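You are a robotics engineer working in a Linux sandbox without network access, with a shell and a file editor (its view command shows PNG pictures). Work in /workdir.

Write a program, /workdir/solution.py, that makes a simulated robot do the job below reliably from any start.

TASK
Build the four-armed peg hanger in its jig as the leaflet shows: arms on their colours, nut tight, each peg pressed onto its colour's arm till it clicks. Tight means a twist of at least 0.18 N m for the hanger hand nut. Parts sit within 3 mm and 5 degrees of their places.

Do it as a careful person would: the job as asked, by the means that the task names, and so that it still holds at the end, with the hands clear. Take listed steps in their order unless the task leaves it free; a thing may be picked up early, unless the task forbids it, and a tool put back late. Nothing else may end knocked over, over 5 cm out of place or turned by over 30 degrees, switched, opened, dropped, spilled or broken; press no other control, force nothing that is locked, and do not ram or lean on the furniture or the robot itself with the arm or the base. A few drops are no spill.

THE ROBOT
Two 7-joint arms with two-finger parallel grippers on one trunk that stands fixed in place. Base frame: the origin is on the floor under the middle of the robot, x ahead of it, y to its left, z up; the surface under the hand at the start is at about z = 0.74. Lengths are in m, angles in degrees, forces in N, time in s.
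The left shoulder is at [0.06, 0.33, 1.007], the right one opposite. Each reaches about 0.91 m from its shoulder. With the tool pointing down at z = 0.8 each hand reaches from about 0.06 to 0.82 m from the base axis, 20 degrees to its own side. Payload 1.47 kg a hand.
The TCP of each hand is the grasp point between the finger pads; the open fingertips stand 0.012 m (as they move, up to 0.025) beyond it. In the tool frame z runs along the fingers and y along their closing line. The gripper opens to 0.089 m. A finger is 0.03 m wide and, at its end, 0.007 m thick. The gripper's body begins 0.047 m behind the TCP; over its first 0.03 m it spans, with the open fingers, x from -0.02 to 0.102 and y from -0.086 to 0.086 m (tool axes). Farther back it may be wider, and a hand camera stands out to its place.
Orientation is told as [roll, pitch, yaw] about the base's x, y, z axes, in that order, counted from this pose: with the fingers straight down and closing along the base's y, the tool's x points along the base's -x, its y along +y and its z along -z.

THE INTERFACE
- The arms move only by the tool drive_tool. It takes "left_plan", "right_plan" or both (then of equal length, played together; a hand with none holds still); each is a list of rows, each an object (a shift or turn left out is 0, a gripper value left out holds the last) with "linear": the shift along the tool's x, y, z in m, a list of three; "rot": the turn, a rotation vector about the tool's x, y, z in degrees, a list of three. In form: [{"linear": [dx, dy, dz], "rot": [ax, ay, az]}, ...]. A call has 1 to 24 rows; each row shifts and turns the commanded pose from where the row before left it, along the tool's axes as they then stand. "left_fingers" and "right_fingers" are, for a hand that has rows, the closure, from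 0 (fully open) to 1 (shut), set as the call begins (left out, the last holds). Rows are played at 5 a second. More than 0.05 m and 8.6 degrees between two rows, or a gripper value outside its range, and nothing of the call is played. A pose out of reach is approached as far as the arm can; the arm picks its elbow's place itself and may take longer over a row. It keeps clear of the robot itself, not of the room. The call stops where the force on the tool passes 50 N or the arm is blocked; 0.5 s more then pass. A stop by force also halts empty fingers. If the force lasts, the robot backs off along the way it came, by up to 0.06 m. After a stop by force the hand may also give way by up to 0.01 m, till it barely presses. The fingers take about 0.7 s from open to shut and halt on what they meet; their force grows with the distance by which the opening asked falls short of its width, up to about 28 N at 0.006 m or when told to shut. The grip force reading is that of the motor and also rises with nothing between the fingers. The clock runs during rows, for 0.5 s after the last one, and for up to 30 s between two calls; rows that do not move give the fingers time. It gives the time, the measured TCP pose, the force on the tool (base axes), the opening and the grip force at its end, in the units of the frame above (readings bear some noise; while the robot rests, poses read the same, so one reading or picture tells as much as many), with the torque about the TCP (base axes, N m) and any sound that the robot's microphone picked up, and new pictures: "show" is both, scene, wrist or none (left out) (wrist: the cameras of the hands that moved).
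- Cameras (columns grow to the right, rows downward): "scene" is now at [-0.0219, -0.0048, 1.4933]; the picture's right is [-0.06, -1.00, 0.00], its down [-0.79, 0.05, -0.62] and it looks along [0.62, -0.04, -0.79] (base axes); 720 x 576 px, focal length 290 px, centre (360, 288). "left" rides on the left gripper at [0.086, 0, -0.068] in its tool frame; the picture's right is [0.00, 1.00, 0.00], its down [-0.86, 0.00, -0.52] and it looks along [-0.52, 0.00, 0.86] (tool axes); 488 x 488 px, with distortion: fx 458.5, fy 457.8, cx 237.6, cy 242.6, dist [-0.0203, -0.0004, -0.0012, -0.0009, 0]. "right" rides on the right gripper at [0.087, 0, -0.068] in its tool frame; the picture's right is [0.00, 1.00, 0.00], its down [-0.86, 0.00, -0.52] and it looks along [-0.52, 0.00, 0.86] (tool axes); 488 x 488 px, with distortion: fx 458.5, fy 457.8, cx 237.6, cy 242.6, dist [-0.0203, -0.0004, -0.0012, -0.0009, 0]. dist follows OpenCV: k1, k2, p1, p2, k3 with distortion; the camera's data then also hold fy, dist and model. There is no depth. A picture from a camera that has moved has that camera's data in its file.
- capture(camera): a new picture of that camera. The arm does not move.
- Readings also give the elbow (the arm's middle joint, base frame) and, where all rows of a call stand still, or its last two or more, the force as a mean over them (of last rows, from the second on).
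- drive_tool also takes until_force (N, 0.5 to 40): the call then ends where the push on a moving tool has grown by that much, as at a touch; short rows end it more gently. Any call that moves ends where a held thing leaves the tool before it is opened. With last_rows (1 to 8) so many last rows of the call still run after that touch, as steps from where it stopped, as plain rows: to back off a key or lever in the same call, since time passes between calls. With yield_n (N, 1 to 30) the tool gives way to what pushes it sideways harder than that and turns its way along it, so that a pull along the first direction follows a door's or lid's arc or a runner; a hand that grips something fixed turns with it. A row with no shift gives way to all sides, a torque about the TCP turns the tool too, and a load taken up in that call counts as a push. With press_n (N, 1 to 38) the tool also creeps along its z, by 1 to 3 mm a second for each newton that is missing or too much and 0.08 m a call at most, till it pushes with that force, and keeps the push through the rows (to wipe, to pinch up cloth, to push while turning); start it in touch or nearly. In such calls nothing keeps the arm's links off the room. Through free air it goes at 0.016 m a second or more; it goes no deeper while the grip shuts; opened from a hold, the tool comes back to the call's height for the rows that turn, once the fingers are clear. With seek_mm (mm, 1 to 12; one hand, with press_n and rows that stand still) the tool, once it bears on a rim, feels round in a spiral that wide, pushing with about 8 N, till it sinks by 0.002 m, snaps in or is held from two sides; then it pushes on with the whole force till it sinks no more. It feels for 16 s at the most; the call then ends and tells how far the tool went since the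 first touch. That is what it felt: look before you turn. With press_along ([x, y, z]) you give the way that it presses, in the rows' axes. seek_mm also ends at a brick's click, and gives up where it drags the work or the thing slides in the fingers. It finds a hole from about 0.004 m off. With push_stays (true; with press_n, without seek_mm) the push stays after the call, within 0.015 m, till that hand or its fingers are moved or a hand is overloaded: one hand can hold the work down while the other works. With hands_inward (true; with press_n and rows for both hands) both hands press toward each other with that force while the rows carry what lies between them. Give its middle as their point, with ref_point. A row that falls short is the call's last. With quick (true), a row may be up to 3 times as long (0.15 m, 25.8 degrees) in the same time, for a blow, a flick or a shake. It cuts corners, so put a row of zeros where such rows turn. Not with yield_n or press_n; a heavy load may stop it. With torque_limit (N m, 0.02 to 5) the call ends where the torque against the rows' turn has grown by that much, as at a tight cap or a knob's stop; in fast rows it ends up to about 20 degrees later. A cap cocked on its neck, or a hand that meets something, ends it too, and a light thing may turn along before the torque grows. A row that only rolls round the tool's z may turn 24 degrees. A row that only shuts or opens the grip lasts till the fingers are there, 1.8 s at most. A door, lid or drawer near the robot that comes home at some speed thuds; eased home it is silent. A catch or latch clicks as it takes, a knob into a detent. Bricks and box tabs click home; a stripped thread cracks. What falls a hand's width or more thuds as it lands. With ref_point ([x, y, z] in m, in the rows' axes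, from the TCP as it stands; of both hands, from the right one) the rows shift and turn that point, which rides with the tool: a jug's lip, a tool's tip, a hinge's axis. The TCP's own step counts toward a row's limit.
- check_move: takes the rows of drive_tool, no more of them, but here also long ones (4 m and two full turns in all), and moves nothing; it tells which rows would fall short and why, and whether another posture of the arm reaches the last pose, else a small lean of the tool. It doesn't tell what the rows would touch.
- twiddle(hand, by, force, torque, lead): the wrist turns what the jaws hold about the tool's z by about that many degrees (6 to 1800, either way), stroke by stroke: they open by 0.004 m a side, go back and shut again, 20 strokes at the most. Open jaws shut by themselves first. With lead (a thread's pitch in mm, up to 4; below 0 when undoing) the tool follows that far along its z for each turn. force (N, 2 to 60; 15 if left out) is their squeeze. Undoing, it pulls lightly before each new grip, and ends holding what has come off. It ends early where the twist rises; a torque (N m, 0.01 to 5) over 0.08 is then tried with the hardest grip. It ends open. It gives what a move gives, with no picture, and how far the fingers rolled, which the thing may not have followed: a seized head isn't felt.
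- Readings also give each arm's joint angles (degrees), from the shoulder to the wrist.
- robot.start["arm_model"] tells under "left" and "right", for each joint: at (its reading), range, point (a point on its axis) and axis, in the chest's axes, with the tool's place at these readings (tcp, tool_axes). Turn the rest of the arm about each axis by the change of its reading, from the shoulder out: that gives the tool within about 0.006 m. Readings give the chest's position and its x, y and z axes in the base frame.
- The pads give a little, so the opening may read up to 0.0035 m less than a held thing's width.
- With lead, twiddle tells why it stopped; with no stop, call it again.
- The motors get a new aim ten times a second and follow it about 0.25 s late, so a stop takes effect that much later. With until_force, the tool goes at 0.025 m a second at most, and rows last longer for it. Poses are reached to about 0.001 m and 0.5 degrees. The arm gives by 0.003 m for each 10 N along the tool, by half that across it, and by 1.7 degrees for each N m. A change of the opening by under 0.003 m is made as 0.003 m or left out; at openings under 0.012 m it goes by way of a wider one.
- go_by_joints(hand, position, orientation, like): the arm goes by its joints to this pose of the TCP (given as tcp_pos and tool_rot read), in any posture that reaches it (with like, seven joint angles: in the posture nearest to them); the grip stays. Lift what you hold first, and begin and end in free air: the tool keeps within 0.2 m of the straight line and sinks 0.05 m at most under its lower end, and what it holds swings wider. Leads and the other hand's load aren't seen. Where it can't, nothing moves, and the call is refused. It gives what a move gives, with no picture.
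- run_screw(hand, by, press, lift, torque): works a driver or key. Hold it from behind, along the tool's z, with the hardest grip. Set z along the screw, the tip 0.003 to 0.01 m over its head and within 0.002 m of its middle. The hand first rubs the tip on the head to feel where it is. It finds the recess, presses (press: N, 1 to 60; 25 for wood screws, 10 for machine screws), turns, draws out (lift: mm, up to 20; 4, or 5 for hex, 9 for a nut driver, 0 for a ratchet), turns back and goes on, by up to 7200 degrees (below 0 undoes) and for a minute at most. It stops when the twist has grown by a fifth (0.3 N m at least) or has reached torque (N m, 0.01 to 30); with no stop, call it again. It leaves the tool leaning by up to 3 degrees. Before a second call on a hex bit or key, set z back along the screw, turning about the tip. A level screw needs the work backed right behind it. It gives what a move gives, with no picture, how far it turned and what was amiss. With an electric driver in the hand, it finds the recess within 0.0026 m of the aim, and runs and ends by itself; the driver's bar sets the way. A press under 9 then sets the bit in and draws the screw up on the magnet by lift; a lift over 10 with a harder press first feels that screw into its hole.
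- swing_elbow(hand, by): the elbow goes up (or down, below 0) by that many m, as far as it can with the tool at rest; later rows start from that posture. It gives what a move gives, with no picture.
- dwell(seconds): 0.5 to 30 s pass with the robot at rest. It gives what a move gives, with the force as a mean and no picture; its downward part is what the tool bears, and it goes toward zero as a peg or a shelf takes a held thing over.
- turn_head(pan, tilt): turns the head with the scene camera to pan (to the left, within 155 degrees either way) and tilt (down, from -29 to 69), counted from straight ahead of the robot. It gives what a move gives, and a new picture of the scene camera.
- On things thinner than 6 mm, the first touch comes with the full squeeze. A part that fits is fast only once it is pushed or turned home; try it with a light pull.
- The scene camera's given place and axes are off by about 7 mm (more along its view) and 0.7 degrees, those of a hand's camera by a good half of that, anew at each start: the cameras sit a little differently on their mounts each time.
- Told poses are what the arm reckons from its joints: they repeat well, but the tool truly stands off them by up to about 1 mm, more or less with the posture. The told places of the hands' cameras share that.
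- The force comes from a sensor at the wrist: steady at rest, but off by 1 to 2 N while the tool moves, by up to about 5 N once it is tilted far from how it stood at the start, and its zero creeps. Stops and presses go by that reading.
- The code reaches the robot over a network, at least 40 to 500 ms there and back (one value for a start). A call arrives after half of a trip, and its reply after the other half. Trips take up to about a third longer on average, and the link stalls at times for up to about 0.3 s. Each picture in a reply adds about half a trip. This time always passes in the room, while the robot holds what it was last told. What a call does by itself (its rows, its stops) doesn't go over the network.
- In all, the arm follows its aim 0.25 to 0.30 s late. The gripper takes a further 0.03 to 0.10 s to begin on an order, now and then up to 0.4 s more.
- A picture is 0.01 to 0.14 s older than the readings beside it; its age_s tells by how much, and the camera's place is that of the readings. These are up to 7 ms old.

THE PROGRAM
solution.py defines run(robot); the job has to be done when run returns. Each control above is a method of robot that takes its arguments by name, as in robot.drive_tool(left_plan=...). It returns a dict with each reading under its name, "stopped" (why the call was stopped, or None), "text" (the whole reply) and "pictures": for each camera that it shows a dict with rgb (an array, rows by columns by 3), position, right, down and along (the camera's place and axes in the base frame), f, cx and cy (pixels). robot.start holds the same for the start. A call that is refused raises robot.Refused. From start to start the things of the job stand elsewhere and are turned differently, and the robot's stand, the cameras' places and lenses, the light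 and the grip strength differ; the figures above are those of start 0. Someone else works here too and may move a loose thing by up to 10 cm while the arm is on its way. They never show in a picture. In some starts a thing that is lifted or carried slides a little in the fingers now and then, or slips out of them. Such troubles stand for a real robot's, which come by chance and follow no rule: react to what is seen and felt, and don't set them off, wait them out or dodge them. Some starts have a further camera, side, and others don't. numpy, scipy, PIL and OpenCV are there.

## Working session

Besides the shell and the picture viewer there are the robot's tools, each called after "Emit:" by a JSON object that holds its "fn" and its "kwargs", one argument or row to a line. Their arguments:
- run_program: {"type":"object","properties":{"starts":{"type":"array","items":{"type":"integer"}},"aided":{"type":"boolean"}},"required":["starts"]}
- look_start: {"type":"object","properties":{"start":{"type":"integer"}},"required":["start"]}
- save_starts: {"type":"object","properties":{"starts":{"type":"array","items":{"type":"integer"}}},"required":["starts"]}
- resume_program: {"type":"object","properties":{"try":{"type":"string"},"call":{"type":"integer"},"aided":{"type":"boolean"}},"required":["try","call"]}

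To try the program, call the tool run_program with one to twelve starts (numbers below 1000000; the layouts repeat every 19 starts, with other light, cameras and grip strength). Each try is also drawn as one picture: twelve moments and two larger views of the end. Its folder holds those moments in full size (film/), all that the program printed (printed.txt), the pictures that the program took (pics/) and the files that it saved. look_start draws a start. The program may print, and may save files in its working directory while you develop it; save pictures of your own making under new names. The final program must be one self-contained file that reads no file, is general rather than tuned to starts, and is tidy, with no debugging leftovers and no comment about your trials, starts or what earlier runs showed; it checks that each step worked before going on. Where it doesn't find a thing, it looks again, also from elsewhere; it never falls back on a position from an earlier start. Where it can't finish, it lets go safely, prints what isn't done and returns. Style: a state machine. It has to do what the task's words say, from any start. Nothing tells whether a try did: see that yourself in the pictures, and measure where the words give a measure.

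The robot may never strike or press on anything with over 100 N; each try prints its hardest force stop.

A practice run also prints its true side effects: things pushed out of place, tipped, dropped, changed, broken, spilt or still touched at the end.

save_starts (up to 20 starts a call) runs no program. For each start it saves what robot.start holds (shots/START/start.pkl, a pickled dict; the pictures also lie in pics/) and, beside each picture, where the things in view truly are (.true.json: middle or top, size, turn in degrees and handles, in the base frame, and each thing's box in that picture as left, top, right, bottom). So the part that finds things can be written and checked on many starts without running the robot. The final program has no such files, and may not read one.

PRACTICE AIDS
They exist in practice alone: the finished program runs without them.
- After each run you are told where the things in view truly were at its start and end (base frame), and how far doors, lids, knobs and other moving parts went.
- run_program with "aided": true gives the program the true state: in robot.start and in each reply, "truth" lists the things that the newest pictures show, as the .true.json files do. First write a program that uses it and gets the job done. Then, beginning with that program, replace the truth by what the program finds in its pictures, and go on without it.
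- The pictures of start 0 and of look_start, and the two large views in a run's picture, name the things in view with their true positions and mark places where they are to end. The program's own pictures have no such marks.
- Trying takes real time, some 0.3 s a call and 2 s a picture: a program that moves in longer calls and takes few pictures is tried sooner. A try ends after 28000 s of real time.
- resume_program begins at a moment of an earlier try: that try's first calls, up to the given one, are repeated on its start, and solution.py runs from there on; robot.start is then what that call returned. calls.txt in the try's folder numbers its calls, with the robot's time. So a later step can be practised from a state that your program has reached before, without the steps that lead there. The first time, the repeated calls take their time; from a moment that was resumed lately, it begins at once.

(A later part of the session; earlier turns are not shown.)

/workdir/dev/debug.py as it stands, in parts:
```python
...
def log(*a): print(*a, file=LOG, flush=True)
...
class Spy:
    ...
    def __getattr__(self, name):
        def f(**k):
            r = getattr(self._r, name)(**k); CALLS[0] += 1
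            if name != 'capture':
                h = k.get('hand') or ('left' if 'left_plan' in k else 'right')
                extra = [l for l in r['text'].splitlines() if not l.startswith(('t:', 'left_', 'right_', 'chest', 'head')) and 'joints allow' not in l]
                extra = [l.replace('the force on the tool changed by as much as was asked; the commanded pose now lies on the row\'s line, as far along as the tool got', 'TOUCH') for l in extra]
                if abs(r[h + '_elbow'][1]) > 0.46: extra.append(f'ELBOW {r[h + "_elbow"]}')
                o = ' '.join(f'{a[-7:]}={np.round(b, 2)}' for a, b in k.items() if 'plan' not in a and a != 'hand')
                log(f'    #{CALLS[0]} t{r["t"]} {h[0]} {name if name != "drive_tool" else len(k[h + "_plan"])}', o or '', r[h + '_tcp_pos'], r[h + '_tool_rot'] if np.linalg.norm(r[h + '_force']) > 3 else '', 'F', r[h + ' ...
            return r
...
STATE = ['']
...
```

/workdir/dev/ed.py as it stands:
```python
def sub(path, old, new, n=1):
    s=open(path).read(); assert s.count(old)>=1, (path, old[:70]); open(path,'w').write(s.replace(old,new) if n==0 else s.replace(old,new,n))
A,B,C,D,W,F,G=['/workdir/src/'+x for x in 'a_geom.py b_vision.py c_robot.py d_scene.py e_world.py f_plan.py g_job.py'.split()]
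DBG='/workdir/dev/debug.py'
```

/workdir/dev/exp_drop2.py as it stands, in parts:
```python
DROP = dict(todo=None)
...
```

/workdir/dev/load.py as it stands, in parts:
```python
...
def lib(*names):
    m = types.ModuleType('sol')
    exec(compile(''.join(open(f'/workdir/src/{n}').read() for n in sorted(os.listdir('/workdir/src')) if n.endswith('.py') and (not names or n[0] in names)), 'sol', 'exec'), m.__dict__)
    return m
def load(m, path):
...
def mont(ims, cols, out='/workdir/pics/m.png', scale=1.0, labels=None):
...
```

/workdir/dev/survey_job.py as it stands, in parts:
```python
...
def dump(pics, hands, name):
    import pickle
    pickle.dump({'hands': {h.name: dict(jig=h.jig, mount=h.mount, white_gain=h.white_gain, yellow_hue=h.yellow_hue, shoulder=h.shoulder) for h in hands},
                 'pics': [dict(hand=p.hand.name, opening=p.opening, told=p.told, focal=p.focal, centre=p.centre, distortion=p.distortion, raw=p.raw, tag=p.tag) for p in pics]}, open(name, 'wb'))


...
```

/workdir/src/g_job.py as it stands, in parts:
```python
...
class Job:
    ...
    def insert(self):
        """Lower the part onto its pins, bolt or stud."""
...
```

```bash
cd /workdir && for r in 81 82 89 90; do echo "== $r"; n=$(grep -n "did not close" runs/023_start$r/log.txt | tail -n +3 | head -1 | cut -d: -f1); sed -n "$((n-16)),$((n))p" runs/023_start$r/log.txt | grep -v "pic \|STATE" | cut -c1-210 | sed -e 's/ T \[[^]]*\]//' -e 's/  */ /g'; done; grep -n "50 N\|force on the tool\|passed" runs/023_start{81,82,90}/log.txt | cut -c1-330
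```

```text
== 81
 recognise yellow peg pics [135, 136, 137] clump 1059 [ 91. -210. -76.] sup 0.94 n 318 pose [ 76.73 -185.72 -78.76 -90.12 0.01 -150.66]
 grasp right [ -0. -25.07 67.03 -180. 50. -90. ] askew False w 0.014 0.028 cpu 1.1
 #609 t1090.6 r 12 fingers=0.69 [0.6137, -0.2681, 0.869] F [0.1, 0.6, 0.2] w 0.0281 0.1 stops so far: 1, the hardest at 50 N
 #610 t1093.6 r 12 fingers=0.69 [0.6249, -0.2857, 0.8691] F [0.0, 0.6, 0.1] w 0.0281 0.1 stops so far: 1, the hardest at 50 N
 #611 t1096.7 r 12 fingers=0.69 [0.6343, -0.299, 0.8196] F [-0.3, 0.8, 0.2] w 0.0281 0.0 stops so far: 1, the hardest at 50 N
 measure yellow peg pics [138] sup 0.93 n 151 pose [ 77. -186.23 -78.54 -90.59 0.11 -150.61] step [ 0.01 -0.21 0.57 -0.46 -0.05 0.1 ]
 #613 t1098.1 r 2 [0.6274, -0.2868, 0.8012] F [-0.3, 0.2, 0.1] w 0.0281 0.1 stops so far: 1, the hardest at 50 N
 #614 t1099.1 r 2 [0.6274, -0.287, 0.8011] F [-0.3, 0.3, -0.1] w 0.0281 0.2 stops so far: 1, the hardest at 50 N
 #615 t1101.0 r 6 l_force=5 [0.6204, -0.2749, 0.7854] F [-0.1, 0.3, 0.2] w 0.0281 0.1 stops so far: 1, the hardest at 50 N
 #616 t1102.1 r 2 [0.6204, -0.2747, 0.7846] F [-0.3, 0.7, 0.2] w 0.0281 0.1 stops so far: 1, the hardest at 50 N
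 #617 t1103.8 r 2 fingers=1.0 [0.6213, -0.2758, 0.7857] [-0.3, 40.6, -60.9] F [-0.1, -1.2, 3.0] w 0.0 21.8 stops so far: 1, the hardest at 50 N
 #618 t1105.0 r 2 fingers=0.69 [0.6205, -0.275, 0.7846] F [0.0, 0.4, 0.6] w 0.0281 0.1 stops so far: 1, the hardest at 50 N
TROUBLE Lost the fingers did not close on it
== 82
 recognise blue peg pics [180, 181, 182] clump 1303 [-72. 199. -76.] sup 0.80 n 266 pose [-98.79 196.19 -78.9 90.32 1.12 96.59]
 grasp left [ 0. 25.07 67.03 180. 50. 90. ] askew False w 0.014 0.028 cpu 0.9
 #890 t1469.4 l 12 fingers=0.69 [0.4622, 0.1306, 0.868] F [0.3, 0.4, 0.0] w 0.0284 0.1 stops so far: 1, the hardest at 50 N
 #891 t1472.3 l 12 fingers=0.69 [0.487, 0.13, 0.8689] F [-0.3, 0.6, 0.3] w 0.0284 0.0 stops so far: 1, the hardest at 50 N
 #892 t1475.5 l 13 fingers=0.69 [0.5081, 0.1297, 0.8185] F [-0.4, 1.1, 0.3] w 0.0284 0.1 stops so far: 1, the hardest at 50 N
 measure blue peg pics [183] sup 0.67 n 108 pose [-99.18 195.77 -78.35 89.65 0.13 96.36] step [-0.38 0.55 -0.45 -0.67 -0.23 1. ]
 #894 t1476.6 l 2 [0.4923, 0.1256, 0.8026] F [-0.4, 1.2, 0.5] w 0.0284 0.0 stops so far: 1, the hardest at 50 N
 #895 t1477.6 l 2 [0.4938, 0.1261, 0.803] F [-0.7, 1.2, 0.7] w 0.0284 0.0 stops so far: 1, the hardest at 50 N
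 #896 t1479.3 l 6 l_force=5 [0.4797, 0.1242, 0.7857] F [-0.6, 1.1, 0.7] w 0.0284 0.0 stops so far: 1, the hardest at 50 N
 #897 t1480.3 l 2 [0.4799, 0.1243, 0.786] F [-0.4, 1.1, 0.7] w 0.0284 0.1 stops so far: 1, the hardest at 50 N
 #898 t1481.9 l 2 fingers=1.0 [0.4796, 0.1249, 0.7867] F [-0.4, 1.0, 2.1] w 0.0 21.7 stops so far: 1, the hardest at 50 N
 #899 t1483.1 l 2 fingers=0.69 [0.4795, 0.1249, 0.7867] F [-0.4, 0.9, 0.5] w 0.0281 0.0 stops so far: 1, the hardest at 50 N
TROUBLE Lost the fingers did not close on it
== 89
 recognise yellow peg pics [128, 129, 130] clump 1137 [ 14. 193. -75.] sup 0.92 n 328 pose [-12.44 199.34 -78.8 90.13 0.11 76.57]
 grasp left [ 0. 21.26 46. 90. -90. 0. ] askew False w 0.014 0.028 cpu 1.0
 #604 t991.2 l 11 fingers=0.69 [0.5314, 0.1576, 0.8722] F [0.1, -0.1, 0.1] w 0.0285 0.0 
 #605 t994.0 l 11 fingers=0.69 [0.5432, 0.16, 0.8269] F [0.2, 0.4, 0.9] w 0.0285 0.0 
 measure yellow peg pics [131] sup 0.86 n 127 pose [-12.32 199.38 -78.74 90.46 -0.1 76.53] step [ 0.06 0.06 0.11 0.33 -0.04 0.2 ]
 #607 t995.1 l 2 [0.5442, 0.1586, 0.803] F [0.4, 0.3, 0.5] w 0.0285 0.1 
 #608 t996.1 l 2 [0.5442, 0.1585, 0.8033] F [0.3, 0.2, 0.6] w 0.0285 0.0 
 #609 t997.8 l 6 l_force=5 [0.5436, 0.1584, 0.7818] F [0.5, 0.5, 0.5] w 0.0285 0.0 
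 #610 t998.8 l 2 [0.5437, 0.1584, 0.7818] F [0.4, 0.4, 0.5] w 0.0285 0.1 
 #611 t999.8 l 2 [0.5435, 0.1583, 0.7807] F [0.5, 0.2, 0.3] w 0.0285 0.1 
 #612 t1000.9 l 2 fingers=1.0 [0.5435, 0.1582, 0.7807] F [0.4, 0.2, 0.4] w 0.0237 28.1 
 #613 t1002.1 l 2 fingers=0.69 [0.5435, 0.1582, 0.7807] F [0.5, 0.3, 0.2] w 0.0278 0.1 
TROUBLE Lost the fingers did not close on it
== 90
 #530 t1029.6 r 12 [0.6572, -0.3925, 0.8471] F [0.3, -0.1, -0.1] w 0.0885 0.0 
 #531 t1032.6 r 11 [0.6519, -0.3993, 0.8471] F [0.2, 0.1, 0.2] w 0.0885 0.1 
 #532 t1034.1 r swing_elbow by=0.03 [0.651, -0.3991, 0.847] F [0.4, -0.2, -0.1] w 0.0885 0.1 
 recognise pink peg pics [122, 123, 124] clump 1270 [ 96. -311. -76.] sup 0.74 n 261 pose [ 107.01 -335.39 -78.53 89.96 0.85 -154.66]
 grasp right [ 0. 25.07 67.03 180. 50. 90. ] askew False w 0.014 0.028 cpu 1.3
 #534 t1040.2 r 14 fingers=0.69 [0.6265, -0.3312, 0.8199] F [0.6, 1.8, 1.7] w 0.0275 0.0 
 measure pink peg pics [125] sup 0.65 n 99 pose [ 106.64 -333.76 -78.81 90.18 -0.51 -155.08] step [-0.35 -0.29 1.63 0.22 -0.43 1.36]
 #536 t1041.7 r 2 [0.6349, -0.3422, 0.8025] F [0.5, 1.6, 1.9] w 0.0275 0.0 
 #537 t1043.6 r 6 l_force=5 [0.6405, -0.3559, 0.7851] F [0.4, 1.8, 1.8] w 0.0275 0.1 
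 #538 t1044.8 r 2 [0.6405, -0.3555, 0.7852] F [0.3, 1.8, 1.9] w 0.0275 0.0 
 #539 t1046.2 r 2 fingers=1.0 [0.6403, -0.3544, 0.7856] [0.7, 40.3, 115.2] F [0.5, 2.2, 2.5] w 0.0 22.9 
 #540 t1047.7 r 2 fingers=0.69 [0.6404, -0.3545, 0.7856] F [0.6, 1.5, 1.8] w 0.028 0.1 
TROUBLE Lost the fingers did not close on it
runs/023_start81/log.txt:800:    #516 t912.5 l 2 fingers=1.0 [0.4607, 0.1597, 0.7895] [0.4, -26.3, 161.4] F [0.7, -0.3, 5.1] T [-0.02, -0.21, -0.03] w 0.0 22.0 stops so far: 1, the hardest at 50 N | stopped in row 1 (left hand): the force on the tool passed its limit at 50 N (the readings are from after the stop); the commanded 
runs/023_start81/log.txt:801:    #517 t914.4 l 2 fingers=0.55 [0.4607, 0.1596, 0.7897]  F [-0.8, 0.1, 1.1] T [-0.04, -0.17, -0.02] w 0.0399 0.1 stops so far: 1, the hardest at 50 N
runs/023_start81/log.txt:804:    #518 t915.9 l 4  [0.471, 0.1561, 0.8141]  F [-1.0, -0.3, 1.0] T [0.01, -0.19, -0.05] w 0.0399 0.1 stops so far: 1, the hardest at 50 N
runs/023_start81/log.txt:806:    #519 t919.0 l 11  [0.3701, 0.3891, 1.0779]  F [-1.2, 0.3, 0.4] T [-0.04, -0.18, 0.0] w 0.0399 0.0 stops so far: 1, the hardest at 50 N
runs/023_start81/log.txt:807:    #520 t922.4 r 13  [0.6345, -0.0058, 1.0892]  F [-0.1, 0.9, 0.1] T [-0.11, -0.02, -0.02] w 0.0889 0.1 stops so far: 1, the hardest at 50 N
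runs/023_start81/log.txt:809:    #522 t925.6 r 11  [0.5632, -0.0967, 1.0754]  F [-0.4, 0.7, 0.2] T [-0.08, -0.07, -0.02] w 0.0889 0.0 stops so far: 1, the hardest at 50 N
runs/023_start81/log.txt:810:    #523 t928.2 r 10  [0.4995, -0.1778, 1.0628]  F [0.0, 0.8, 0.3] T [-0.09, 0.01, -0.02] w 0.0889 0.0 stops so far: 1, the hardest at 50 N
runs/023_start81/log.txt:812:    #525 t930.5 r 6  [0.499, -0.4025, 1.0664]  F [-0.6, 0.5, 0.1] T [-0.05, -0.1, 0.01] w 0.0885 0.0 stops so far: 1, the hardest at 50 N
runs/023_start81/log.txt:814:    #527 t934.2 r 14  [0.5603, -0.2836, 1.067]  F [-0.6, 0.5, 0.2] T [-0.06, -0.1, 0.01] w 0.0885 0.0 stops so far: 1, the hardest at 50 N
runs/023_start81/log.txt:815:    #528 t937.7 r 14  [0.6211, -0.1652, 1.067]  F [-0.3, 0.6, 0.1] T [-0.08, -0.06, 0.02] w 0.0885 0.1 stops so far: 1, the hardest at 50 N
runs/023_start81/log.txt:817:    #530 t939.9 r 6  [0.4202, -0.2062, 1.0656]  F [0.1, 0.6, 0.4] T [-0.07, 0.01, 0.0] w 0.0889 0.1 stops so far: 1, the hardest at 50 N
runs/023_start81/log.txt:819:    #532 t943.9 r 15  [0.3473, -0.3101, 1.066]  F [-0.2, 0.7, 0.5] T [-0.08, -0.04, 0.0] w 0.0889 0.1 stops so far: 1, the hardest at 50 N
runs/023_start81/log.txt:820:    #533 t947.6 r 15  [0.2762, -0.4153, 1.0662]  F [-0.2, 0.6, 0.3] T [-0.07, -0.04, 0.01] w 0.0885 0.0 stops so far: 1, the hardest at 50 N
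runs/023_start81/log.txt:822:    #535 t950.8 r 11  [0.3259, -0.4341, 1.0739]  F [-0.4, 0.6, 0.1] T [-0.08, -0.06, 0.01] w 0.0889 0.0 stops so far: 1, the hardest at 50 N
runs/023_start81/log.txt:823:    #536 t953.5 r 10  [0.3707, -0.4501, 1.0794]  F [-0.5, 0.7, 0.2] T [-0.09, -0.08, 0.0] w 0.0889 0.0 stops so far: 1, the hardest at 50 N
runs/023_start81/log.txt:824:    #537 t957.0 l 14  [0.4941, -0.1244, 1.0466]  F [-1.2, 0.8, 0.3] T [-0.11, -0.18, -0.02] w 0.0399 0.1 stops so far: 1, the hardest at 50 N
runs/023_start81/log.txt:825:    #538 t958.5 l 2 fingers=0.0 [0.4937, -0.1243, 1.047]  F [-1.4, 0.4, 0.2] T [-0.06, -0.2, 0.0] w 0.0889 0.2 stops so far: 1, the hardest at 50 N
runs/023_start81/log.txt:827:    #540 t961.5 l 10  [0.5939, 0.0084, 1.0469]  F [-1.6, 0.4, 0.2] T [-0.07, -0.23, 0.01] w 0.0889 0.0 stops so far: 1, the hardest at 50 N
runs/023_start81/log.txt:828:    #541 t964.0 l 9  [0.6836, 0.1264, 1.0471]  F [-1.7, 0.4, 0.3] T [-0.05, -0.25, 0.03] w 0.0889 0.0 stops so far: 1, the hardest at 50 N
runs/023_start81/log.txt:830:    #543 t966.4 l 7  [0.662, 0.3645, 1.0545]  F [-1.5, 0.4, 0.6] T [-0.07, -0.22, 0.0] w 0.0889 0.0 stops so far: 1, the hardest at 50 N
runs/023_start81/log.txt:832:    #545 t970.2 l 14  [0.5648, 0.2649, 1.0553]  F [-1.3, 0.2, 0.6] T [-0.04, -0.19, 0.0] w 0.0889 0.0 stops so far: 1, the hardest at 50 N
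runs/023_start81/log.txt:833:    #546 t973.6 l 14  [0.4675, 0.1658, 1.0549]  F [-1.5, 0.4, 0.4] T [-0.05, -0.21, -0.01] w 0.0889 0.1 stops so far: 1, the hardest at 50 N
runs/023_start81/log.txt:835:    #548 t975.9 l 6  [0.2675, 0.2051, 1.0544]  F [-1.5, 0.3, 0.5] T [-0.05, -0.21, 0.0] w 0.0889 0.0 stops so far: 1, the hardest at 50 N
runs/023_start81/log.txt:837:    #550 t979.6 l 14  [0.4946, 0.1778, 1.0547]  F [-2.0, 0.5, 0.6] T [-0.1, -0.29, -0.01] w 0.0889 0.1 stops so far: 1, the hardest at 50 N
runs/023_start81/log.txt:843:    #552 t986.0 l 9  [0.4575, 0.1811, 0.9554]  F [-1.3, 0.4, 0.5] T [-0.07, -0.2, 0.0] w 0.0889 0.0 stops so far: 1, the hardest at 50 N
runs/023_start81/log.txt:844:    #553 t988.5 l 9  [0.4264, 0.1836, 0.852]  F [-1.4, 0.3, 0.6] T [-0.04, -0.19, 0.0] w 0.0889 0.1 stops so far: 1, the hardest at 50 N
runs/023_start81/log.txt:846:    #555 t992.6 l 16  [0.436, 0.1639, 0.8518]  F [-1.5, 0.3, 0.7] T [-0.07, -0.21, 0.0] w 0.0889 0.1 stops so far: 1, the hardest at 50 N
runs/023_start81/log.txt:848:    #557 t995.6 l 10  [0.4233, 0.1658, 0.8519]  F [-1.4, 0.2, 0.7] T [-0.04, -0.2, 0.0] w 0.0889 0.0 stops so far: 1, the hardest at 50 N
runs/023_start81/log.txt:849:    #558 t998.0 l 9  [0.4124, 0.169, 0.8519]  F [-1.4, 0.1, 0.6] T [-0.02, -0.22, 0.0] w 0.0889 0.1 stops so far: 1, the hardest at 50 N
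runs/023_start81/log.txt:855:    #560 t1003.2 l 13 fingers=0.55 [0.4456, 0.1628, 0.8684]  F [-1.3, 0.1, 0.9] T [-0.04, -0.19, -0.02] w 0.0399 0.0 stops so far: 1, the hardest at 50 N
runs/023_start81/log.txt:856:    #561 t1006.3 l 12 fingers=0.55 [0.4769, 0.1579, 0.826]  F [-1.3, 0.1, 1.6] T [-0.05, -0.27, -0.01] w 0.0399 0.1 stops so far: 1, the hardest at 50 N
runs/023_start81/log.txt:859:    #563 t1007.6 l 2  [0.4671, 0.1612, 0.8055]  F [-1.2, -0.1, 1.3] T [0.0, -0.26, -0.03] w 0.0399 0.1 stops so far: 1, the hardest at 50 N
runs/023_start81/log.txt:860:    #564 t1008.7 l 2  [0.4671, 0.1611, 0.8056]  F [-1.4, -0.2, 1.2] T [0.01, -0.28, -0.04] w 0.0399 0.1 stops so far: 1, the hardest at 50 N
runs/023_start81/log.txt:861:    #565 t1010.6 l 6 l_force=5 [0.4569, 0.1633, 0.7856]  F [-1.2, -0.3, 1.2] T [0.02, -0.24, -0.04] w 0.0399 0.0 stops so far: 1, the hardest at 50 N
runs/023_start81/log.txt:862:    #566 t1012.0 l 2 fingers=1.0 [0.4613, 0.1648, 0.7901] [0.2, -26.1, 164.7] F [2.8, 3.5, 8.3] T [0.08, -0.28, -0.05] w 0.0 22.1 stops so far: 1, the hardest at 50 N
runs/023_start81/log.txt:863:    #567 t1013.9 l 2 fingers=0.55 [0.4612, 0.1646, 0.7901]  F [-1.1, 0.0, 0.9] T [-0.02, -0.2, -0.02] w 0.0399 0.1 stops so far: 1, the hardest at 50 N
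runs/023_start81/log.txt:866:    #568 t1015.2 l 3  [0.4695, 0.1598, 0.8124]  F [-1.3, -0.3, 1.0] T [0.02, -0.24, -0.04] w 0.0399 0.1 stops so far: 1, the hardest at 50 N
runs/023_start81/log.txt:869:    #569 t1018.1 l 10  [0.4468, 0.1716, 0.869]  F [-1.2, -0.3, 0.9] T [0.03, -0.21, -0.03] w 0.0399 0.0 stops so far: 1, the hardest at 50 N
runs/023_start81/log.txt:870:    #570 t1020.5 l 9  [0.4239, 0.1833, 0.85]  F [-1.1, 0.3, 0.7] T [-0.07, -0.15, 0.0] w 0.0399 0.1 stops so far: 1, the hardest at 50 N
runs/023_start81/log.txt:871:    #571 t1022.0 l 2 fingers=0.0 [0.4239, 0.1832, 0.8501]  F [-1.4, 0.2, 0.6] T [-0.03, -0.2, 0.0] w 0.0889 0.1 stops so far: 1, the hardest at 50 N
runs/023_start81/log.txt:873:    #573 t1025.8 l 14  [0.439, 0.1708, 0.8493]  F [-1.3, 0.1, 0.4] T [-0.03, -0.2, 0.01] w 0.0889 0.0 stops so far: 1, the hardest at 50 N
runs/023_start81/log.txt:875:    #575 t1028.7 l 10  [0.4361, 0.1718, 0.8494]  F [-1.4, 0.2, 0.9] T [-0.03, -0.22, 0.01] w 0.0889 0.1 stops so far: 1, the hardest at 50 N
runs/023_start81/log.txt:876:    #576 t1031.2 l 9  [0.4325, 0.1729, 0.8499]  F [-1.6, 0.1, 0.7] T [-0.02, -0.24, 0.03] w 0.0889 0.2 stops so far: 1, the hardest at 50 N
runs/023_start81/log.txt:882:    #578 t1038.8 l 11  [0.4034, 0.2753, 0.9681]  F [-1.5, -0.1, 0.8] T [0.01, -0.23, 0.01] w 0.0889 0.0 stops so far: 1, the hardest at 50 N
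runs/023_start81/log.txt:883:    #579 t1041.7 l 11  [0.3703, 0.3893, 1.0791]  F [-1.3, 0.2, 0.3] T [-0.04, -0.18, 0.0] w 0.0889 0.1 stops so far: 1, the hardest at 50 N
runs/023_start81/log.txt:884:    #580 t1044.3 r 9 fingers=0.65 [0.4002, -0.1228, 0.9677]  F [-0.2, 0.4, 0.2] T [-0.03, -0.04, 0.01] w 0.0304 0.1 stops so far: 1, the hardest at 50 N
runs/023_start81/log.txt:885:    #581 t1046.8 r 9 fingers=0.65 [0.427, 0.1631, 0.8278]  F [0.1, 0.6, -0.1] T [-0.06, -0.01, -0.01] w 0.0304 0.1 stops so far: 1, the hardest at 50 N
runs/023_start81/log.txt:888:    #583 t1048.3 r 2  [0.4329, 0.1635, 0.8064]  F [0.6, 0.4, 0.1] T [-0.03, 0.08, -0.01] w 0.0304 0.0 stops so far: 1, the hardest at 50 N
runs/023_start81/log.txt:889:    #584 t1050.1 r 6 l_force=5 [0.4386, 0.164, 0.7849]  F [0.4, 0.6, 0.5] T [-0.07, 0.06, -0.01] w 0.0304 0.1 stops so far: 1, the hardest at 50 N
runs/023_start81/log.txt:890:    #585 t1051.4 r 2 fingers=1.0 [0.4386, 0.164, 0.7851]  F [0.3, 0.4, 0.7] T [-0.06, 0.05, -0.01] w 0.027 28.4 stops so far: 1, the hardest at 50 N
runs/023_start81/log.txt:891:    #586 t1052.7 r 3 l_force=12 [0.4383, 0.1635, 0.7992]  F [-0.1, 0.7, 0.4] T [-0.08, -0.02, -0.02] w 0.027 27.8 stops so far: 1, the hardest at 50 N
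runs/023_start81/log.txt:892:    #587 t1053.8 r 2  [0.438, 0.1639, 0.8188]  F [0.1, 0.4, 0.3] T [-0.03, 0.01, -0.01] w 0.027 27.9 stops so far: 1, the hardest at 50 N
runs/023_start81/log.txt:900:    #589 t1057.5 r 11  [0.5174, -0.0324, 0.9436]  F [0.0, 0.5, -0.1] T [-0.05, -0.02, 0.0] w 0.027 27.5 stops so far: 1, the hardest at 50 N
runs/023_start81/log.txt:901:    #590 t1060.5 r 12  [0.5945, -0.2295, 0.8055]  F [-0.2, 0.7, 0.2] T [-0.09, -0.04, 0.02] w 0.027 28.2 stops so far: 1, the hardest at 50 N
runs/023_start81/log.txt:905:    #592 t1061.7 r 1  [0.5953, -0.2296, 0.7938]  F [0.1, 0.6, 0.2] T [-0.05, 0.02, 0.03] w 0.027 28.3 stops so far: 1, the hardest at 50 N
runs/023_start81/log.txt:906:    #593 t1063.7 r 8 l_force=2 [0.5955, -0.2298, 0.7851]  F [0.0, 0.6, 0.3] T [-0.04, -0.02, 0.03] w 0.027 28.0 stops so far: 1, the hardest at 50 N | stopped in row 7 (right hand): TOUCH
< truncated lines 113-650 >
... -0.3777, 0.7852] [1.1, 40.7, 99.0] F [1.2, 2.5, 2.7] T [-0.01, 0.17, -0.16] w 0.0 22.4 stops so far: 1, the hardest at 50 N
runs/023_start90/log.txt:1022:    #691 t1343.9 r 2 fingers=0.69 [0.6658, -0.3778, 0.7852] [1.1, 40.7, 99.0] F [1.4, 2.1, 2.2] T [-0.01, 0.17, -0.16] w 0.028 0.0 stops so far: 1, the hardest at 50 N
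runs/023_start90/log.txt:1025:    #692 t1345.5 r 4  [0.6628, -0.3577, 0.808] [1.1, 40.7, 99.0] F [1.1, 1.9, 2.2] T [0.01, 0.15, -0.14] w 0.028 0.0 stops so far: 1, the hardest at 50 N
runs/023_start90/log.txt:1027:    #693 t1348.3 r 10  [0.5747, -0.2349, 1.0547]  F [0.4, -0.2, -0.2] T [0.07, 0.07, -0.02] w 0.028 0.1 stops so far: 1, the hardest at 50 N
runs/023_start90/log.txt:1028:    #694 t1349.8 r 2 fingers=0.0 [0.575, -0.2351, 1.0546]  F [0.4, -0.1, 0.0] T [0.05, 0.07, -0.02] w 0.0885 0.1 stops so far: 1, the hardest at 50 N
runs/023_start90/log.txt:1030:    #696 t1354.3 r 16  [0.5725, -0.114, 1.0546]  F [0.9, -0.2, -0.3] T [0.06, 0.14, -0.01] w 0.0885 0.0 stops so far: 1, the hardest at 50 N
runs/023_start90/log.txt:1031:    #697 t1358.3 r 16  [0.5693, 0.0075, 1.0545]  F [0.5, -0.1, -0.2] T [0.06, 0.09, -0.02] w 0.0885 0.0 stops so far: 1, the hardest at 50 N
runs/023_start90/log.txt:1033:    #699 t1360.8 r 7  [0.6027, -0.2182, 1.0532]  F [0.7, -0.2, 0.1] T [0.06, 0.11, -0.02] w 0.0885 0.0 stops so far: 1, the hardest at 50 N
runs/023_start90/log.txt:1035:    #701 t1364.3 r 12  [0.5752, -0.2893, 1.0537]  F [0.5, 0.1, -0.1] T [0.01, 0.09, -0.01] w 0.0885 0.1 stops so far: 1, the hardest at 50 N
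runs/023_start90/log.txt:1036:    #702 t1367.5 r 12  [0.5471, -0.3608, 1.0532]  F [1.0, 0.1, -0.2] T [0.02, 0.15, -0.01] w 0.0885 0.2 stops so far: 1, the hardest at 50 N
runs/023_start90/log.txt:1037:    #703 t1370.4 r 11  [0.5232, -0.4243, 1.0538]  F [0.7, 0.0, -0.1] T [0.03, 0.12, -0.01] w 0.0885 0.1 stops so far: 1, the hardest at 50 N
runs/023_start90/log.txt:1039:    #705 t1372.9 r 6  [0.3079, -0.4315, 1.0546]  F [0.8, 0.1, 0.1] T [0.01, 0.13, -0.02] w 0.0885 0.1 stops so far: 1, the hardest at 50 N
runs/023_start90/log.txt:1041:    #707 t1376.8 r 14  [0.5145, -0.511, 1.054]  F [0.6, 0.1, 0.0] T [0.02, 0.09, -0.01] w 0.0885 0.0 stops so far: 1, the hardest at 50 N
runs/023_start90/log.txt:1043:    #709 t1379.7 r 9  [0.3694, -0.5012, 1.0798]  F [0.8, 0.3, 0.0] T [-0.01, 0.12, -0.01] w 0.0885 0.1 stops so far: 1, the hardest at 50 N
runs/023_start90/log.txt:1044:    #710 t1382.7 l 11  [0.6927, 0.0897, 1.0555]  F [-0.4, 0.7, 0.6] T [-0.07, -0.06, 0.0] w 0.0887 0.0 stops so far: 1, the hardest at 50 N
runs/023_start90/log.txt:1046:    #712 t1386.6 l 14  [0.5844, 0.0642, 1.0451]  F [0.0, 0.8, 0.7] T [-0.07, -0.02, 0.0] w 0.0887 0.0 stops so far: 1, the hardest at 50 N
runs/023_start90/log.txt:1047:    #713 t1390.2 l 14  [0.4761, 0.0378, 1.0341]  F [0.2, 1.2, 0.7] T [-0.12, 0.02, -0.02] w 0.0887 0.2 stops so far: 1, the hardest at 50 N
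runs/023_start90/log.txt:1049:    #715 t1392.1 l 4  [0.5074, 0.1574, 1.0625]  F [-0.3, 0.8, 0.5] T [-0.11, -0.05, 0.01] w 0.0887 0.1 stops so far: 1, the hardest at 50 N
runs/023_start90/log.txt:1051:    #717 t1395.6 l 12  [0.554, 0.2151, 1.0629]  F [-0.2, 0.7, 0.8] T [-0.1, -0.05, 0.01] w 0.0887 0.0 stops so far: 1, the hardest at 50 N
runs/023_start90/log.txt:1052:    #718 t1398.8 l 12  [0.5998, 0.2736, 1.0624]  F [-0.4, 0.7, 0.4] T [-0.1, -0.07, 0.01] w 0.0887 0.0 stops so far: 1, the hardest at 50 N
runs/023_start90/log.txt:1053:    #719 t1401.7 l 11  [0.642, 0.3268, 1.0626]  F [-0.4, 0.4, 0.4] T [-0.04, -0.07, 0.02] w 0.0887 0.0 stops so far: 1, the hardest at 50 N
runs/023_start90/log.txt:1054:    #720 t1403.4 l swing_elbow by=0.04 [0.6421, 0.3269, 1.0628]  F [-0.2, 0.7, 0.4] T [-0.08, -0.03, 0.01] w 0.0887 0.1 stops so far: 1, the hardest at 50 N
runs/023_start90/log.txt:1056:    #722 t1405.8 l 6  [0.4424, 0.3664, 1.0619]  F [-0.6, 0.3, 0.5] T [-0.03, -0.1, 0.01] w 0.0887 0.1 stops so far: 1, the hardest at 50 N
runs/023_start90/log.txt:1058:    #724 t1409.3 l 12  [0.3963, 0.3079, 1.0623]  F [0.0, 0.8, 0.4] T [-0.12, -0.01, 0.01] w 0.0887 0.0 stops so far: 1, the hardest at 50 N | ELBOW [0.007, 0.476, 1.2611]
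runs/023_start90/log.txt:1059:    #725 t1410.8 l swing_elbow by=0.03 [0.3964, 0.3077, 1.0619]  F [-0.2, 0.8, 0.5] T [-0.11, -0.04, 0.01] w 0.0887 0.1 stops so far: 1, the hardest at 50 N
runs/023_start90/log.txt:1060:    #726 t1413.9 l 12  [0.3503, 0.2499, 1.062]  F [-0.2, 0.7, 0.3] T [-0.09, -0.04, 0.01] w 0.0887 0.0 stops so far: 1, the hardest at 50 N | ELBOW [0.001, 0.49, 1.251]
runs/023_start90/log.txt:1061:    #727 t1415.3 l swing_elbow by=0.02 [0.3502, 0.2494, 1.062]  F [-0.2, 0.4, 0.5] T [-0.06, -0.04, 0.01] w 0.0887 0.1 stops so far: 1, the hardest at 50 N
runs/023_start90/log.txt:1062:    #728 t1418.3 l 11  [0.3081, 0.1966, 1.0624]  F [0.0, 0.7, 0.4] T [-0.1, -0.02, 0.0] w 0.0887 0.0 stops so far: 1, the hardest at 50 N | ELBOW [0.025, 0.508, 1.2433]
runs/023_start90/log.txt:1067:    #730 t1423.3 l 12  [0.3404, 0.2711, 1.0707]  F [-0.3, 0.5, 0.6] T [-0.06, -0.06, 0.01] w 0.0887 0.1 stops so far: 1, the hardest at 50 N
runs/023_start90/log.txt:1068:    #731 t1426.2 l 11  [0.3704, 0.34, 1.0793]  F [-0.6, 0.5, 0.4] T [-0.07, -0.1, 0.01] w 0.0887 0.0 stops so far: 1, the hardest at 50 N
runs/023_start90/log.txt:1069:    #732 t1430.0 r 15  [0.6679, -0.4112, 0.8463]  F [0.4, -0.2, -0.1] T [0.07, 0.05, -0.01] w 0.0885 0.1 stops so far: 1, the hardest at 50 N
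runs/023_start90/log.txt:1071:    #734 t1434.3 r 16  [0.6817, -0.4165, 0.8462]  F [0.8, 0.0, -0.2] T [0.03, 0.12, 0.0] w 0.0885 0.0 stops so far: 1, the hardest at 50 N
runs/023_start90/log.txt:1073:    #736 t1437.4 r 10  [0.6747, -0.4235, 0.8469]  F [0.6, -0.5, -0.1] T [0.09, 0.09, 0.0] w 0.0885 0.0 stops so far: 1, the hardest at 50 N
runs/023_start90/log.txt:1074:    #737 t1439.9 r 9  [0.6679, -0.4279, 0.8461]  F [0.7, 0.3, -0.1] T [-0.02, 0.11, 0.0] w 0.0885 0.0 stops so far: 1, the hardest at 50 N
runs/023_start90/log.txt:1075:    #738 t1441.4 r swing_elbow by=0.04 [0.6678, -0.4283, 0.8464]  F [1.1, -0.4, 0.2] T [0.08, 0.16, 0.0] w 0.0885 0.1 stops so far: 1, the hardest at 50 N
runs/023_start90/log.txt:1081:    #740 t1446.6 r 12 fingers=0.69 [0.6662, -0.353, 0.8199] [1.4, 40.7, 96.0] F [1.4, 2.1, 2.5] T [0.02, 0.15, -0.15] w 0.0275 0.1 stops so far: 1, the hardest at 50 N
runs/023_start90/log.txt:1084:    #742 t1448.1 r 2  [0.6683, -0.3665, 0.8017] [2.3, 41.0, 96.5] F [1.3, 2.4, 2.3] T [-0.03, 0.14, -0.14] w 0.0275 0.0 stops so far: 1, the hardest at 50 N
runs/023_start90/log.txt:1085:    #743 t1450.0 r 6 l_force=5 [0.669, -0.3811, 0.785] [2.3, 41.0, 96.5] F [1.2, 2.2, 2.3] T [-0.01, 0.13, -0.13] w 0.0275 0.0 stops so far: 1, the hardest at 50 N
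runs/023_start90/log.txt:1086:    #744 t1451.6 r 2 fingers=1.0 [0.6689, -0.3812, 0.7849] [2.3, 41.0, 96.5] F [1.6, 2.2, 2.3] T [-0.01, 0.17, -0.16] w 0.0 23.4 stops so far: 1, the hardest at 50 N
runs/023_start90/log.txt:1087:    #745 t1453.0 r 2 fingers=0.69 [0.669, -0.3812, 0.7849] [2.3, 41.0, 96.5] F [1.5, 2.3, 2.5] T [0.0, 0.15, -0.16] w 0.028 0.1 stops so far: 1, the hardest at 50 N
runs/023_start90/log.txt:1090:    #746 t1454.5 r 4  [0.6686, -0.3616, 0.8079] [2.3, 41.0, 96.5] F [1.5, 2.0, 2.6] T [0.03, 0.16, -0.15] w 0.028 0.0 stops so far: 1, the hardest at 50 N
runs/023_start90/log.txt:1093:    #747 t1457.8 r 12  [0.667, -0.4272, 0.8482]  F [0.6, -0.4, -0.1] T [0.09, 0.09, 0.0] w 0.028 0.2 stops so far: 1, the hardest at 50 N
runs/023_start90/log.txt:1094:    #748 t1459.4 r 2 fingers=0.0 [0.667, -0.4271, 0.8482]  F [0.6, -0.4, 0.1] T [0.1, 0.09, 0.0] w 0.0887 0.0 stops so far: 1, the hardest at 50 N
runs/023_start90/log.txt:1096:    #750 t1463.2 r 14  [0.681, -0.4206, 0.8477]  F [0.8, -0.1, 0.0] T [0.05, 0.11, -0.01] w 0.0887 0.0 stops so far: 1, the hardest at 50 N
runs/023_start90/log.txt:1098:    #752 t1467.1 r 14  [0.6713, -0.4085, 0.8479]  F [1.3, -0.1, 0.0] T [0.06, 0.18, -0.01] w 0.0887 0.0 stops so far: 1, the hardest at 50 N
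runs/023_start90/log.txt:1104:    #754 t1472.5 r 13 fingers=0.69 [0.6686, -0.3821, 0.8693]  F [1.1, 1.1, 1.4] T [-0.06, 0.14, -0.07] w 0.0275 0.0 stops so far: 1, the hardest at 50 N
runs/023_start90/log.txt:1105:    #755 t1475.9 r 13 fingers=0.69 [0.6662, -0.3574, 0.8194] [-1.2, 40.6, 94.9] F [1.3, 1.7, 2.4] T [0.06, 0.15, -0.14] w 0.0275 0.1 stops so far: 1, the hardest at 50 N
runs/023_start90/log.txt:1108:    #757 t1477.3 r 2  [0.6688, -0.3722, 0.8022] [0.6, 40.5, 96.3] F [1.3, 2.2, 2.4] T [-0.01, 0.14, -0.14] w 0.0275 0.0 stops so far: 1, the hardest at 50 N
runs/023_start90/log.txt:1109:    #758 t1478.5 r 2  [0.6687, -0.372, 0.8023] [0.6, 40.5, 96.3] F [1.2, 2.1, 2.5] T [0.01, 0.14, -0.14] w 0.0275 0.1 stops so far: 1, the hardest at 50 N
runs/023_start90/log.txt:1110:    #759 t1480.5 r 6 l_force=5 [0.67, -0.386, 0.7852] [0.6, 40.5, 96.3] F [1.4, 2.1, 2.5] T [0.01, 0.16, -0.16] w 0.0275 0.0 stops so far: 1, the hardest at 50 N
runs/023_start90/log.txt:1111:    #760 t1482.0 r 2 fingers=1.0 [0.6698, -0.386, 0.7849] [0.6, 40.5, 96.4] F [1.6, 2.0, 2.3] T [0.01, 0.18, -0.18] w 0.0 22.6 stops so far: 1, the hardest at 50 N
runs/023_start90/log.txt:1112:    #761 t1483.4 r 2 fingers=0.69 [0.6698, -0.3859, 0.7849] [0.6, 40.5, 96.4] F [1.4, 2.0, 2.4] T [0.03, 0.16, -0.15] w 0.028 0.1 stops so far: 1, the hardest at 50 N
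runs/023_start90/log.txt:1115:    #762 t1484.7 r 3  [0.6684, -0.3665, 0.8087] [0.5, 40.5, 96.4] F [1.4, 2.1, 2.3] T [0.0, 0.16, -0.15] w 0.028 0.0 stops so far: 1, the hardest at 50 N
runs/023_start90/log.txt:1118:    #763 t1488.0 r 12  [0.6699, -0.4315, 0.8479]  F [0.7, -0.2, -0.5] T [0.07, 0.1, -0.01] w 0.028 0.1 stops so far: 1, the hardest at 50 N
runs/023_start90/log.txt:1119:    #764 t1489.5 r 2 fingers=0.0 [0.669, -0.4318, 0.8483]  F [0.7, 0.0, -0.2] T [0.05, 0.09, -0.01] w 0.0887 0.1 stops so far: 1, the hardest at 50 N
runs/023_start90/log.txt:1121:    #766 t1493.4 r 14  [0.6837, -0.4252, 0.8482]  F [0.6, -0.2, 0.1] T [0.06, 0.09, -0.01] w 0.0887 0.1 stops so far: 1, the hardest at 50 N
runs/023_start90/log.txt:1123:    #768 t1497.3 r 14  [0.6734, -0.4129, 0.8484]  F [0.4, 0.0, -0.3] T [0.04, 0.05, -0.01] w 0.0887 0.0 stops so far: 1, the hardest at 50 N
runs/023_start90/log.txt:1129:    #770 t1502.7 r 13 fingers=0.69 [0.6701, -0.3867, 0.8696]  F [1.1, 1.2, 1.2] T [-0.08, 0.15, -0.07] w 0.0275 0.1 stops so far: 1, the hardest at 50 N
runs/023_start90/log.txt:1130:    #771 t1506.1 r 13 fingers=0.69 [0.6669, -0.3624, 0.8202] [-1.1, 40.1, 95.3] F [1.3, 2.0, 2.2] T [-0.01, 0.15, -0.14] w 0.0275 0.0 stops so far: 1, the hardest at 50 N
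runs/023_start90/log.txt:1133:    #773 t1507.6 r 2  [0.671, -0.3758, 0.8016] [0.9, 40.2, 96.1] F [1.3, 2.1, 2.1] T [-0.02, 0.15, -0.14] w 0.0275 0.1 stops so far: 1, the hardest at 50 N
runs/023_start90/log.txt:1134:    #774 t1508.7 r 2  [0.671, -0.3758, 0.8019] [0.9, 40.2, 96.1] F [1.2, 2.0, 2.1] T [-0.01, 0.14, -0.14] w 0.0275 0.1 stops so far: 1, the hardest at 50 N
runs/023_start90/log.txt:1135:    #775 t1509.9 r 2  [0.6709, -0.3765, 0.8016] [1.0, 40.7, 96.8] F [1.2, 2.2, 2.4] T [0.0, 0.14, -0.14] w 0.0275 0.1 stops so far: 1, the hardest at 50 N
runs/023_start90/log.txt:1136:    #776 t1511.0 r 2  [0.6716, -0.3765, 0.802] [1.7, 40.6, 96.6] F [1.1, 2.2, 2.1] T [-0.03, 0.11, -0.12] w 0.0275 0.1 stops so far: 1, the hardest at 50 N
runs/023_start90/log.txt:1137:    #777 t1513.0 r 6 l_force=5 [0.672, -0.3904, 0.785]  F [1.0, 1.7, 2.1] T [0.03, 0.12, -0.12] w 0.0275 0.0 stops so far: 1, the hardest at 50 N
runs/023_start90/log.txt:1138:    #778 t1514.1 r 2  [0.672, -0.3901, 0.785] [1.0, 40.2, 96.2] F [1.4, 2.0, 2.3] T [0.01, 0.16, -0.16] w 0.0275 0.0 stops so far: 1, the hardest at 50 N
runs/023_start90/log.txt:1139:    #779 t1515.3 r 2  [0.6722, -0.3904, 0.7851] [1.2, 40.7, 96.8] F [1.6, 2.2, 2.5] T [0.01, 0.18, -0.18] w 0.0275 0.0 stops so far: 1, the hardest at 50 N
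runs/023_start90/log.txt:1140:    #780 t1516.5 r 2 fingers=1.0 [0.6721, -0.3905, 0.786] [1.2, 40.8, 96.8] F [1.2, 2.0, 2.2] T [0.0, 0.13, -0.13] w 0.0 22.8 stops so far: 2, the hardest at 50 N | stopped in row 1 (right hand): the force on the tool passed its limit at 50 N (the readings are from after the stop); the commanded pos
runs/023_start90/log.txt:1141:    #781 t1518.0 r 2 fingers=0.69 [0.6721, -0.3905, 0.7861] [1.2, 40.7, 96.8] F [1.1, 2.0, 2.2] T [0.0, 0.12, -0.13] w 0.028 0.0 stops so far: 2, the hardest at 50 N
runs/023_start90/log.txt:1144:    #782 t1519.6 r 4  [0.6706, -0.3702, 0.8087] [1.2, 40.7, 96.8] F [1.4, 2.2, 2.2] T [-0.01, 0.15, -0.15] w 0.028 0.0 stops so far: 2, the hardest at 50 N
runs/023_start90/log.txt:1147:    #783 t1522.9 r 12  [0.6709, -0.4364, 0.8474]  F [0.9, 0.3, -0.3] T [0.0, 0.14, -0.01] w 0.028 0.0 stops so far: 2, the hardest at 50 N
runs/023_start90/log.txt:1148:    #784 t1524.6 r 2 fingers=0.0 [0.6709, -0.4361, 0.8476]  F [0.9, 0.0, -0.3] T [0.05, 0.12, -0.01] w 0.0887 0.0 stops so far: 2, the hardest at 50 N
runs/023_start90/log.txt:1150:    #786 t1528.5 r 14  [0.6851, -0.4288, 0.8476]  F [0.8, -0.1, -0.2] T [0.06, 0.11, -0.01] w 0.0887 0.1 stops so far: 2, the hardest at 50 N
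runs/023_start90/log.txt:1152:    #788 t1532.4 r 14  [0.6756, -0.4173, 0.8475]  F [0.8, 0.0, 0.0] T [0.05, 0.1, -0.02] w 0.0887 0.1 stops so far: 2, the hardest at 50 N
runs/023_start90/log.txt:1158:    #790 t1537.7 r 13 fingers=0.69 [0.6727, -0.3907, 0.8693]  F [1.1, 1.3, 1.1] T [-0.1, 0.13, -0.08] w 0.0275 0.0 stops so far: 2, the hardest at 50 N
runs/023_start90/log.txt:1159:    #791 t1541.1 r 13 fingers=0.69 [0.6694, -0.3658, 0.819] [0.0, 40.5, 94.7] F [1.4, 2.3, 2.0] T [-0.06, 0.15, -0.16] w 0.0275 0.1 stops so far: 2, the hardest at 50 N
runs/023_start90/log.txt:1162:    #793 t1542.5 r 2  [0.6723, -0.3799, 0.8014] [1.5, 40.2, 95.6] F [1.3, 2.2, 2.0] T [-0.03, 0.13, -0.14] w 0.0275 0.1 stops so far: 2, the hardest at 50 N
runs/023_start90/log.txt:1163:    #794 t1543.7 r 2  [0.6722, -0.38, 0.8019] [1.4, 40.2, 95.6] F [1.3, 2.0, 2.2] T [0.01, 0.14, -0.14] w 0.0275 0.1 stops so far: 2, the hardest at 50 N
runs/023_start90/log.txt:1164:    #795 t1545.6 r 6 l_force=5 [0.6728, -0.394, 0.785] [1.4, 40.2, 95.6] F [1.4, 2.2, 2.5] T [0.01, 0.15, -0.15] w 0.0275 0.1 stops so far: 2, the hardest at 50 N
runs/023_start90/log.txt:1165:    #796 t1546.8 r 2  [0.6728, -0.3937, 0.7853] [1.4, 40.2, 95.6] F [1.3, 2.1, 2.6] T [0.03, 0.14, -0.14] w 0.0275 0.0 stops so far: 2, the hardest at 50 N
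runs/023_start90/log.txt:1166:    #797 t1548.3 r 2 fingers=1.0 [0.6727, -0.3933, 0.7854] [1.4, 40.2, 95.6] F [1.1, 2.8, 3.2] T [0.0, 0.12, -0.13] w 0.0 22.1 stops so far: 2, the hardest at 50 N
runs/023_start90/log.txt:1167:    #798 t1549.9 r 2 fingers=0.69 [0.6728, -0.3938, 0.785] [1.4, 40.2, 95.6] F [1.4, 2.1, 2.4] T [0.01, 0.15, -0.15] w 0.028 0.2 stops so far: 2, the hardest at 50 N
runs/023_start90/log.txt:1171:    #799 t1553.8 r 15  [0.3684, -0.5027, 1.0789]  F [0.8, 0.1, -0.1] T [0.03, 0.1, -0.01] w 0.028 0.2 stops so far: 2, the hardest at 50 N
```

```bash
cd /workdir && python3 - <<'E'
import sys; sys.path.insert(0,'/workdir/dev')
from ed import *
sub(DBG,"('t:', 'left_', 'right_', 'chest', 'head')","('t:', 'left_', 'right_', 'chest', 'head', 'stops so far')")
E
cat > dev/ev.sh <<'E'
#!/bin/bash
# ev.sh run [max lines]: events after each forced drop
awk '/FORCED DROP/{on=1} /STATE insert/{if(on)print; on=0} on' /workdir/runs/$1/log.txt | grep "FORCED\|STATE \(shove\|set_down\|insert\|search\|give_up\)\|TROUBLE\|recognise\|  grasp" | sed -e 's/  */ /g' -e 's/pics \[[^]]*\] clump [0-9]* \[[^]]*\]//' -e 's/askew/a/' -e 's/ cpu.*//' -e 's/recognise/rec/' | uniq | awk '!(/grasp/ && p){print} {p=/grasp/}' | cut -c1-120 | head -${2:-30}
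E
chmod +x dev/ev.sh; for r in 84 88 80; do echo == $r; dev/ev.sh 023_start$r 34; done
```

```text
== 84
FORCED DROP green arm [ 1.98 -59.39 55.53 -0.04 16.57 154.29]
STATE search #92 green arm
 rec green arm  sup 0.95 n 552 pose [ -1.26 -62.22 -76.21 -90.12 0.2 175.25]
 rec blue arm  sup 1.00 n 670 pose [ 59.18 235.37 -85.37 0.65 -0.18 -0.08]
 grasp left [ -0. 0. 26.8 180. 0. 180. ] a False w 0.018 0.032
STATE insert #131 blue arm
== 88
FORCED DROP pink arm [ 101.71 -162.21 47.99 -0.06 -0.19 -118.09]
STATE search #145 pink arm
 rec pink arm  sup 0.97 n 643 pose [ 141.56 -166.74 -85.8 1.12 0.16 -111.22]
 grasp right [ 15. 0. 26.8 180. 0. 180. ] a False w 0.018 0.032
STATE insert #173 pink arm
FORCED DROP pink peg [ 2.9 72.73 21.23 -0.26 -0.16 -21.06]
STATE search #328 pink peg
 rec pink peg  sup 0.88 n 279 pose [ -25.14 51.78 -78.52 90.37 1.45 -137.82]
 grasp right [ 0. -0. 55.92 180. 0. -0. ] a False w 0.012 0.026
STATE insert #358 pink peg
== 80
FORCED DROP orange nut [ 9.77 -174.01 19.38 -0.04 -0.06 5.76]
STATE search #301 orange nut
 rec orange nut  sup 1.00 n 240 pose [ 11.03 -171.87 -85.29 0.43 -0.13 -15.31]
 grasp right [ 0. -0. 27.61 180. 0. -0. ] a False w 0.031 0.045
STATE insert #332 orange nut
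FORCED DROP pink peg [ 63.48 -97.25 26.19 -0.43 0.17 135.56]
STATE search #394 pink peg
 rec pink peg  sup 0.86 n 241 pose [ 62.2 -96.66 -85.06 0.31 -0.04 -48.01]
 grasp right [ -2.89 0. 55.61 180. 12. 180. ] a False w 0.012 0.026
STATE insert #421 pink peg
```

```bash
cd /workdir && cat > dev/t45.py <<'E'
import sys; sys.path.insert(0,'dev')
from load import *
m=lib(); ims=[]; lab=[]
for a in sys.argv[1:]:
    run,idx=a.split(':'); d=pickle.load(open(f'runs/{run}/dump.pkl','rb'))
    for i in idx.split(','): ims.append(cv2.imdecode(d['pics'][int(i)]['raw'],1)); lab.append(f'{run[-2:]}:{i}')
mont(ims,min(4,len(ims)),labels=lab,scale=0.8 if len(ims)>3 else 1)
E
python3 dev/t45.py 023_start89:128,131 023_start87:-1 023_start86:-1 023_start80:-1 023_start88:-1 023_start84:-1 023_start90:125
```

```text
(no output)
```

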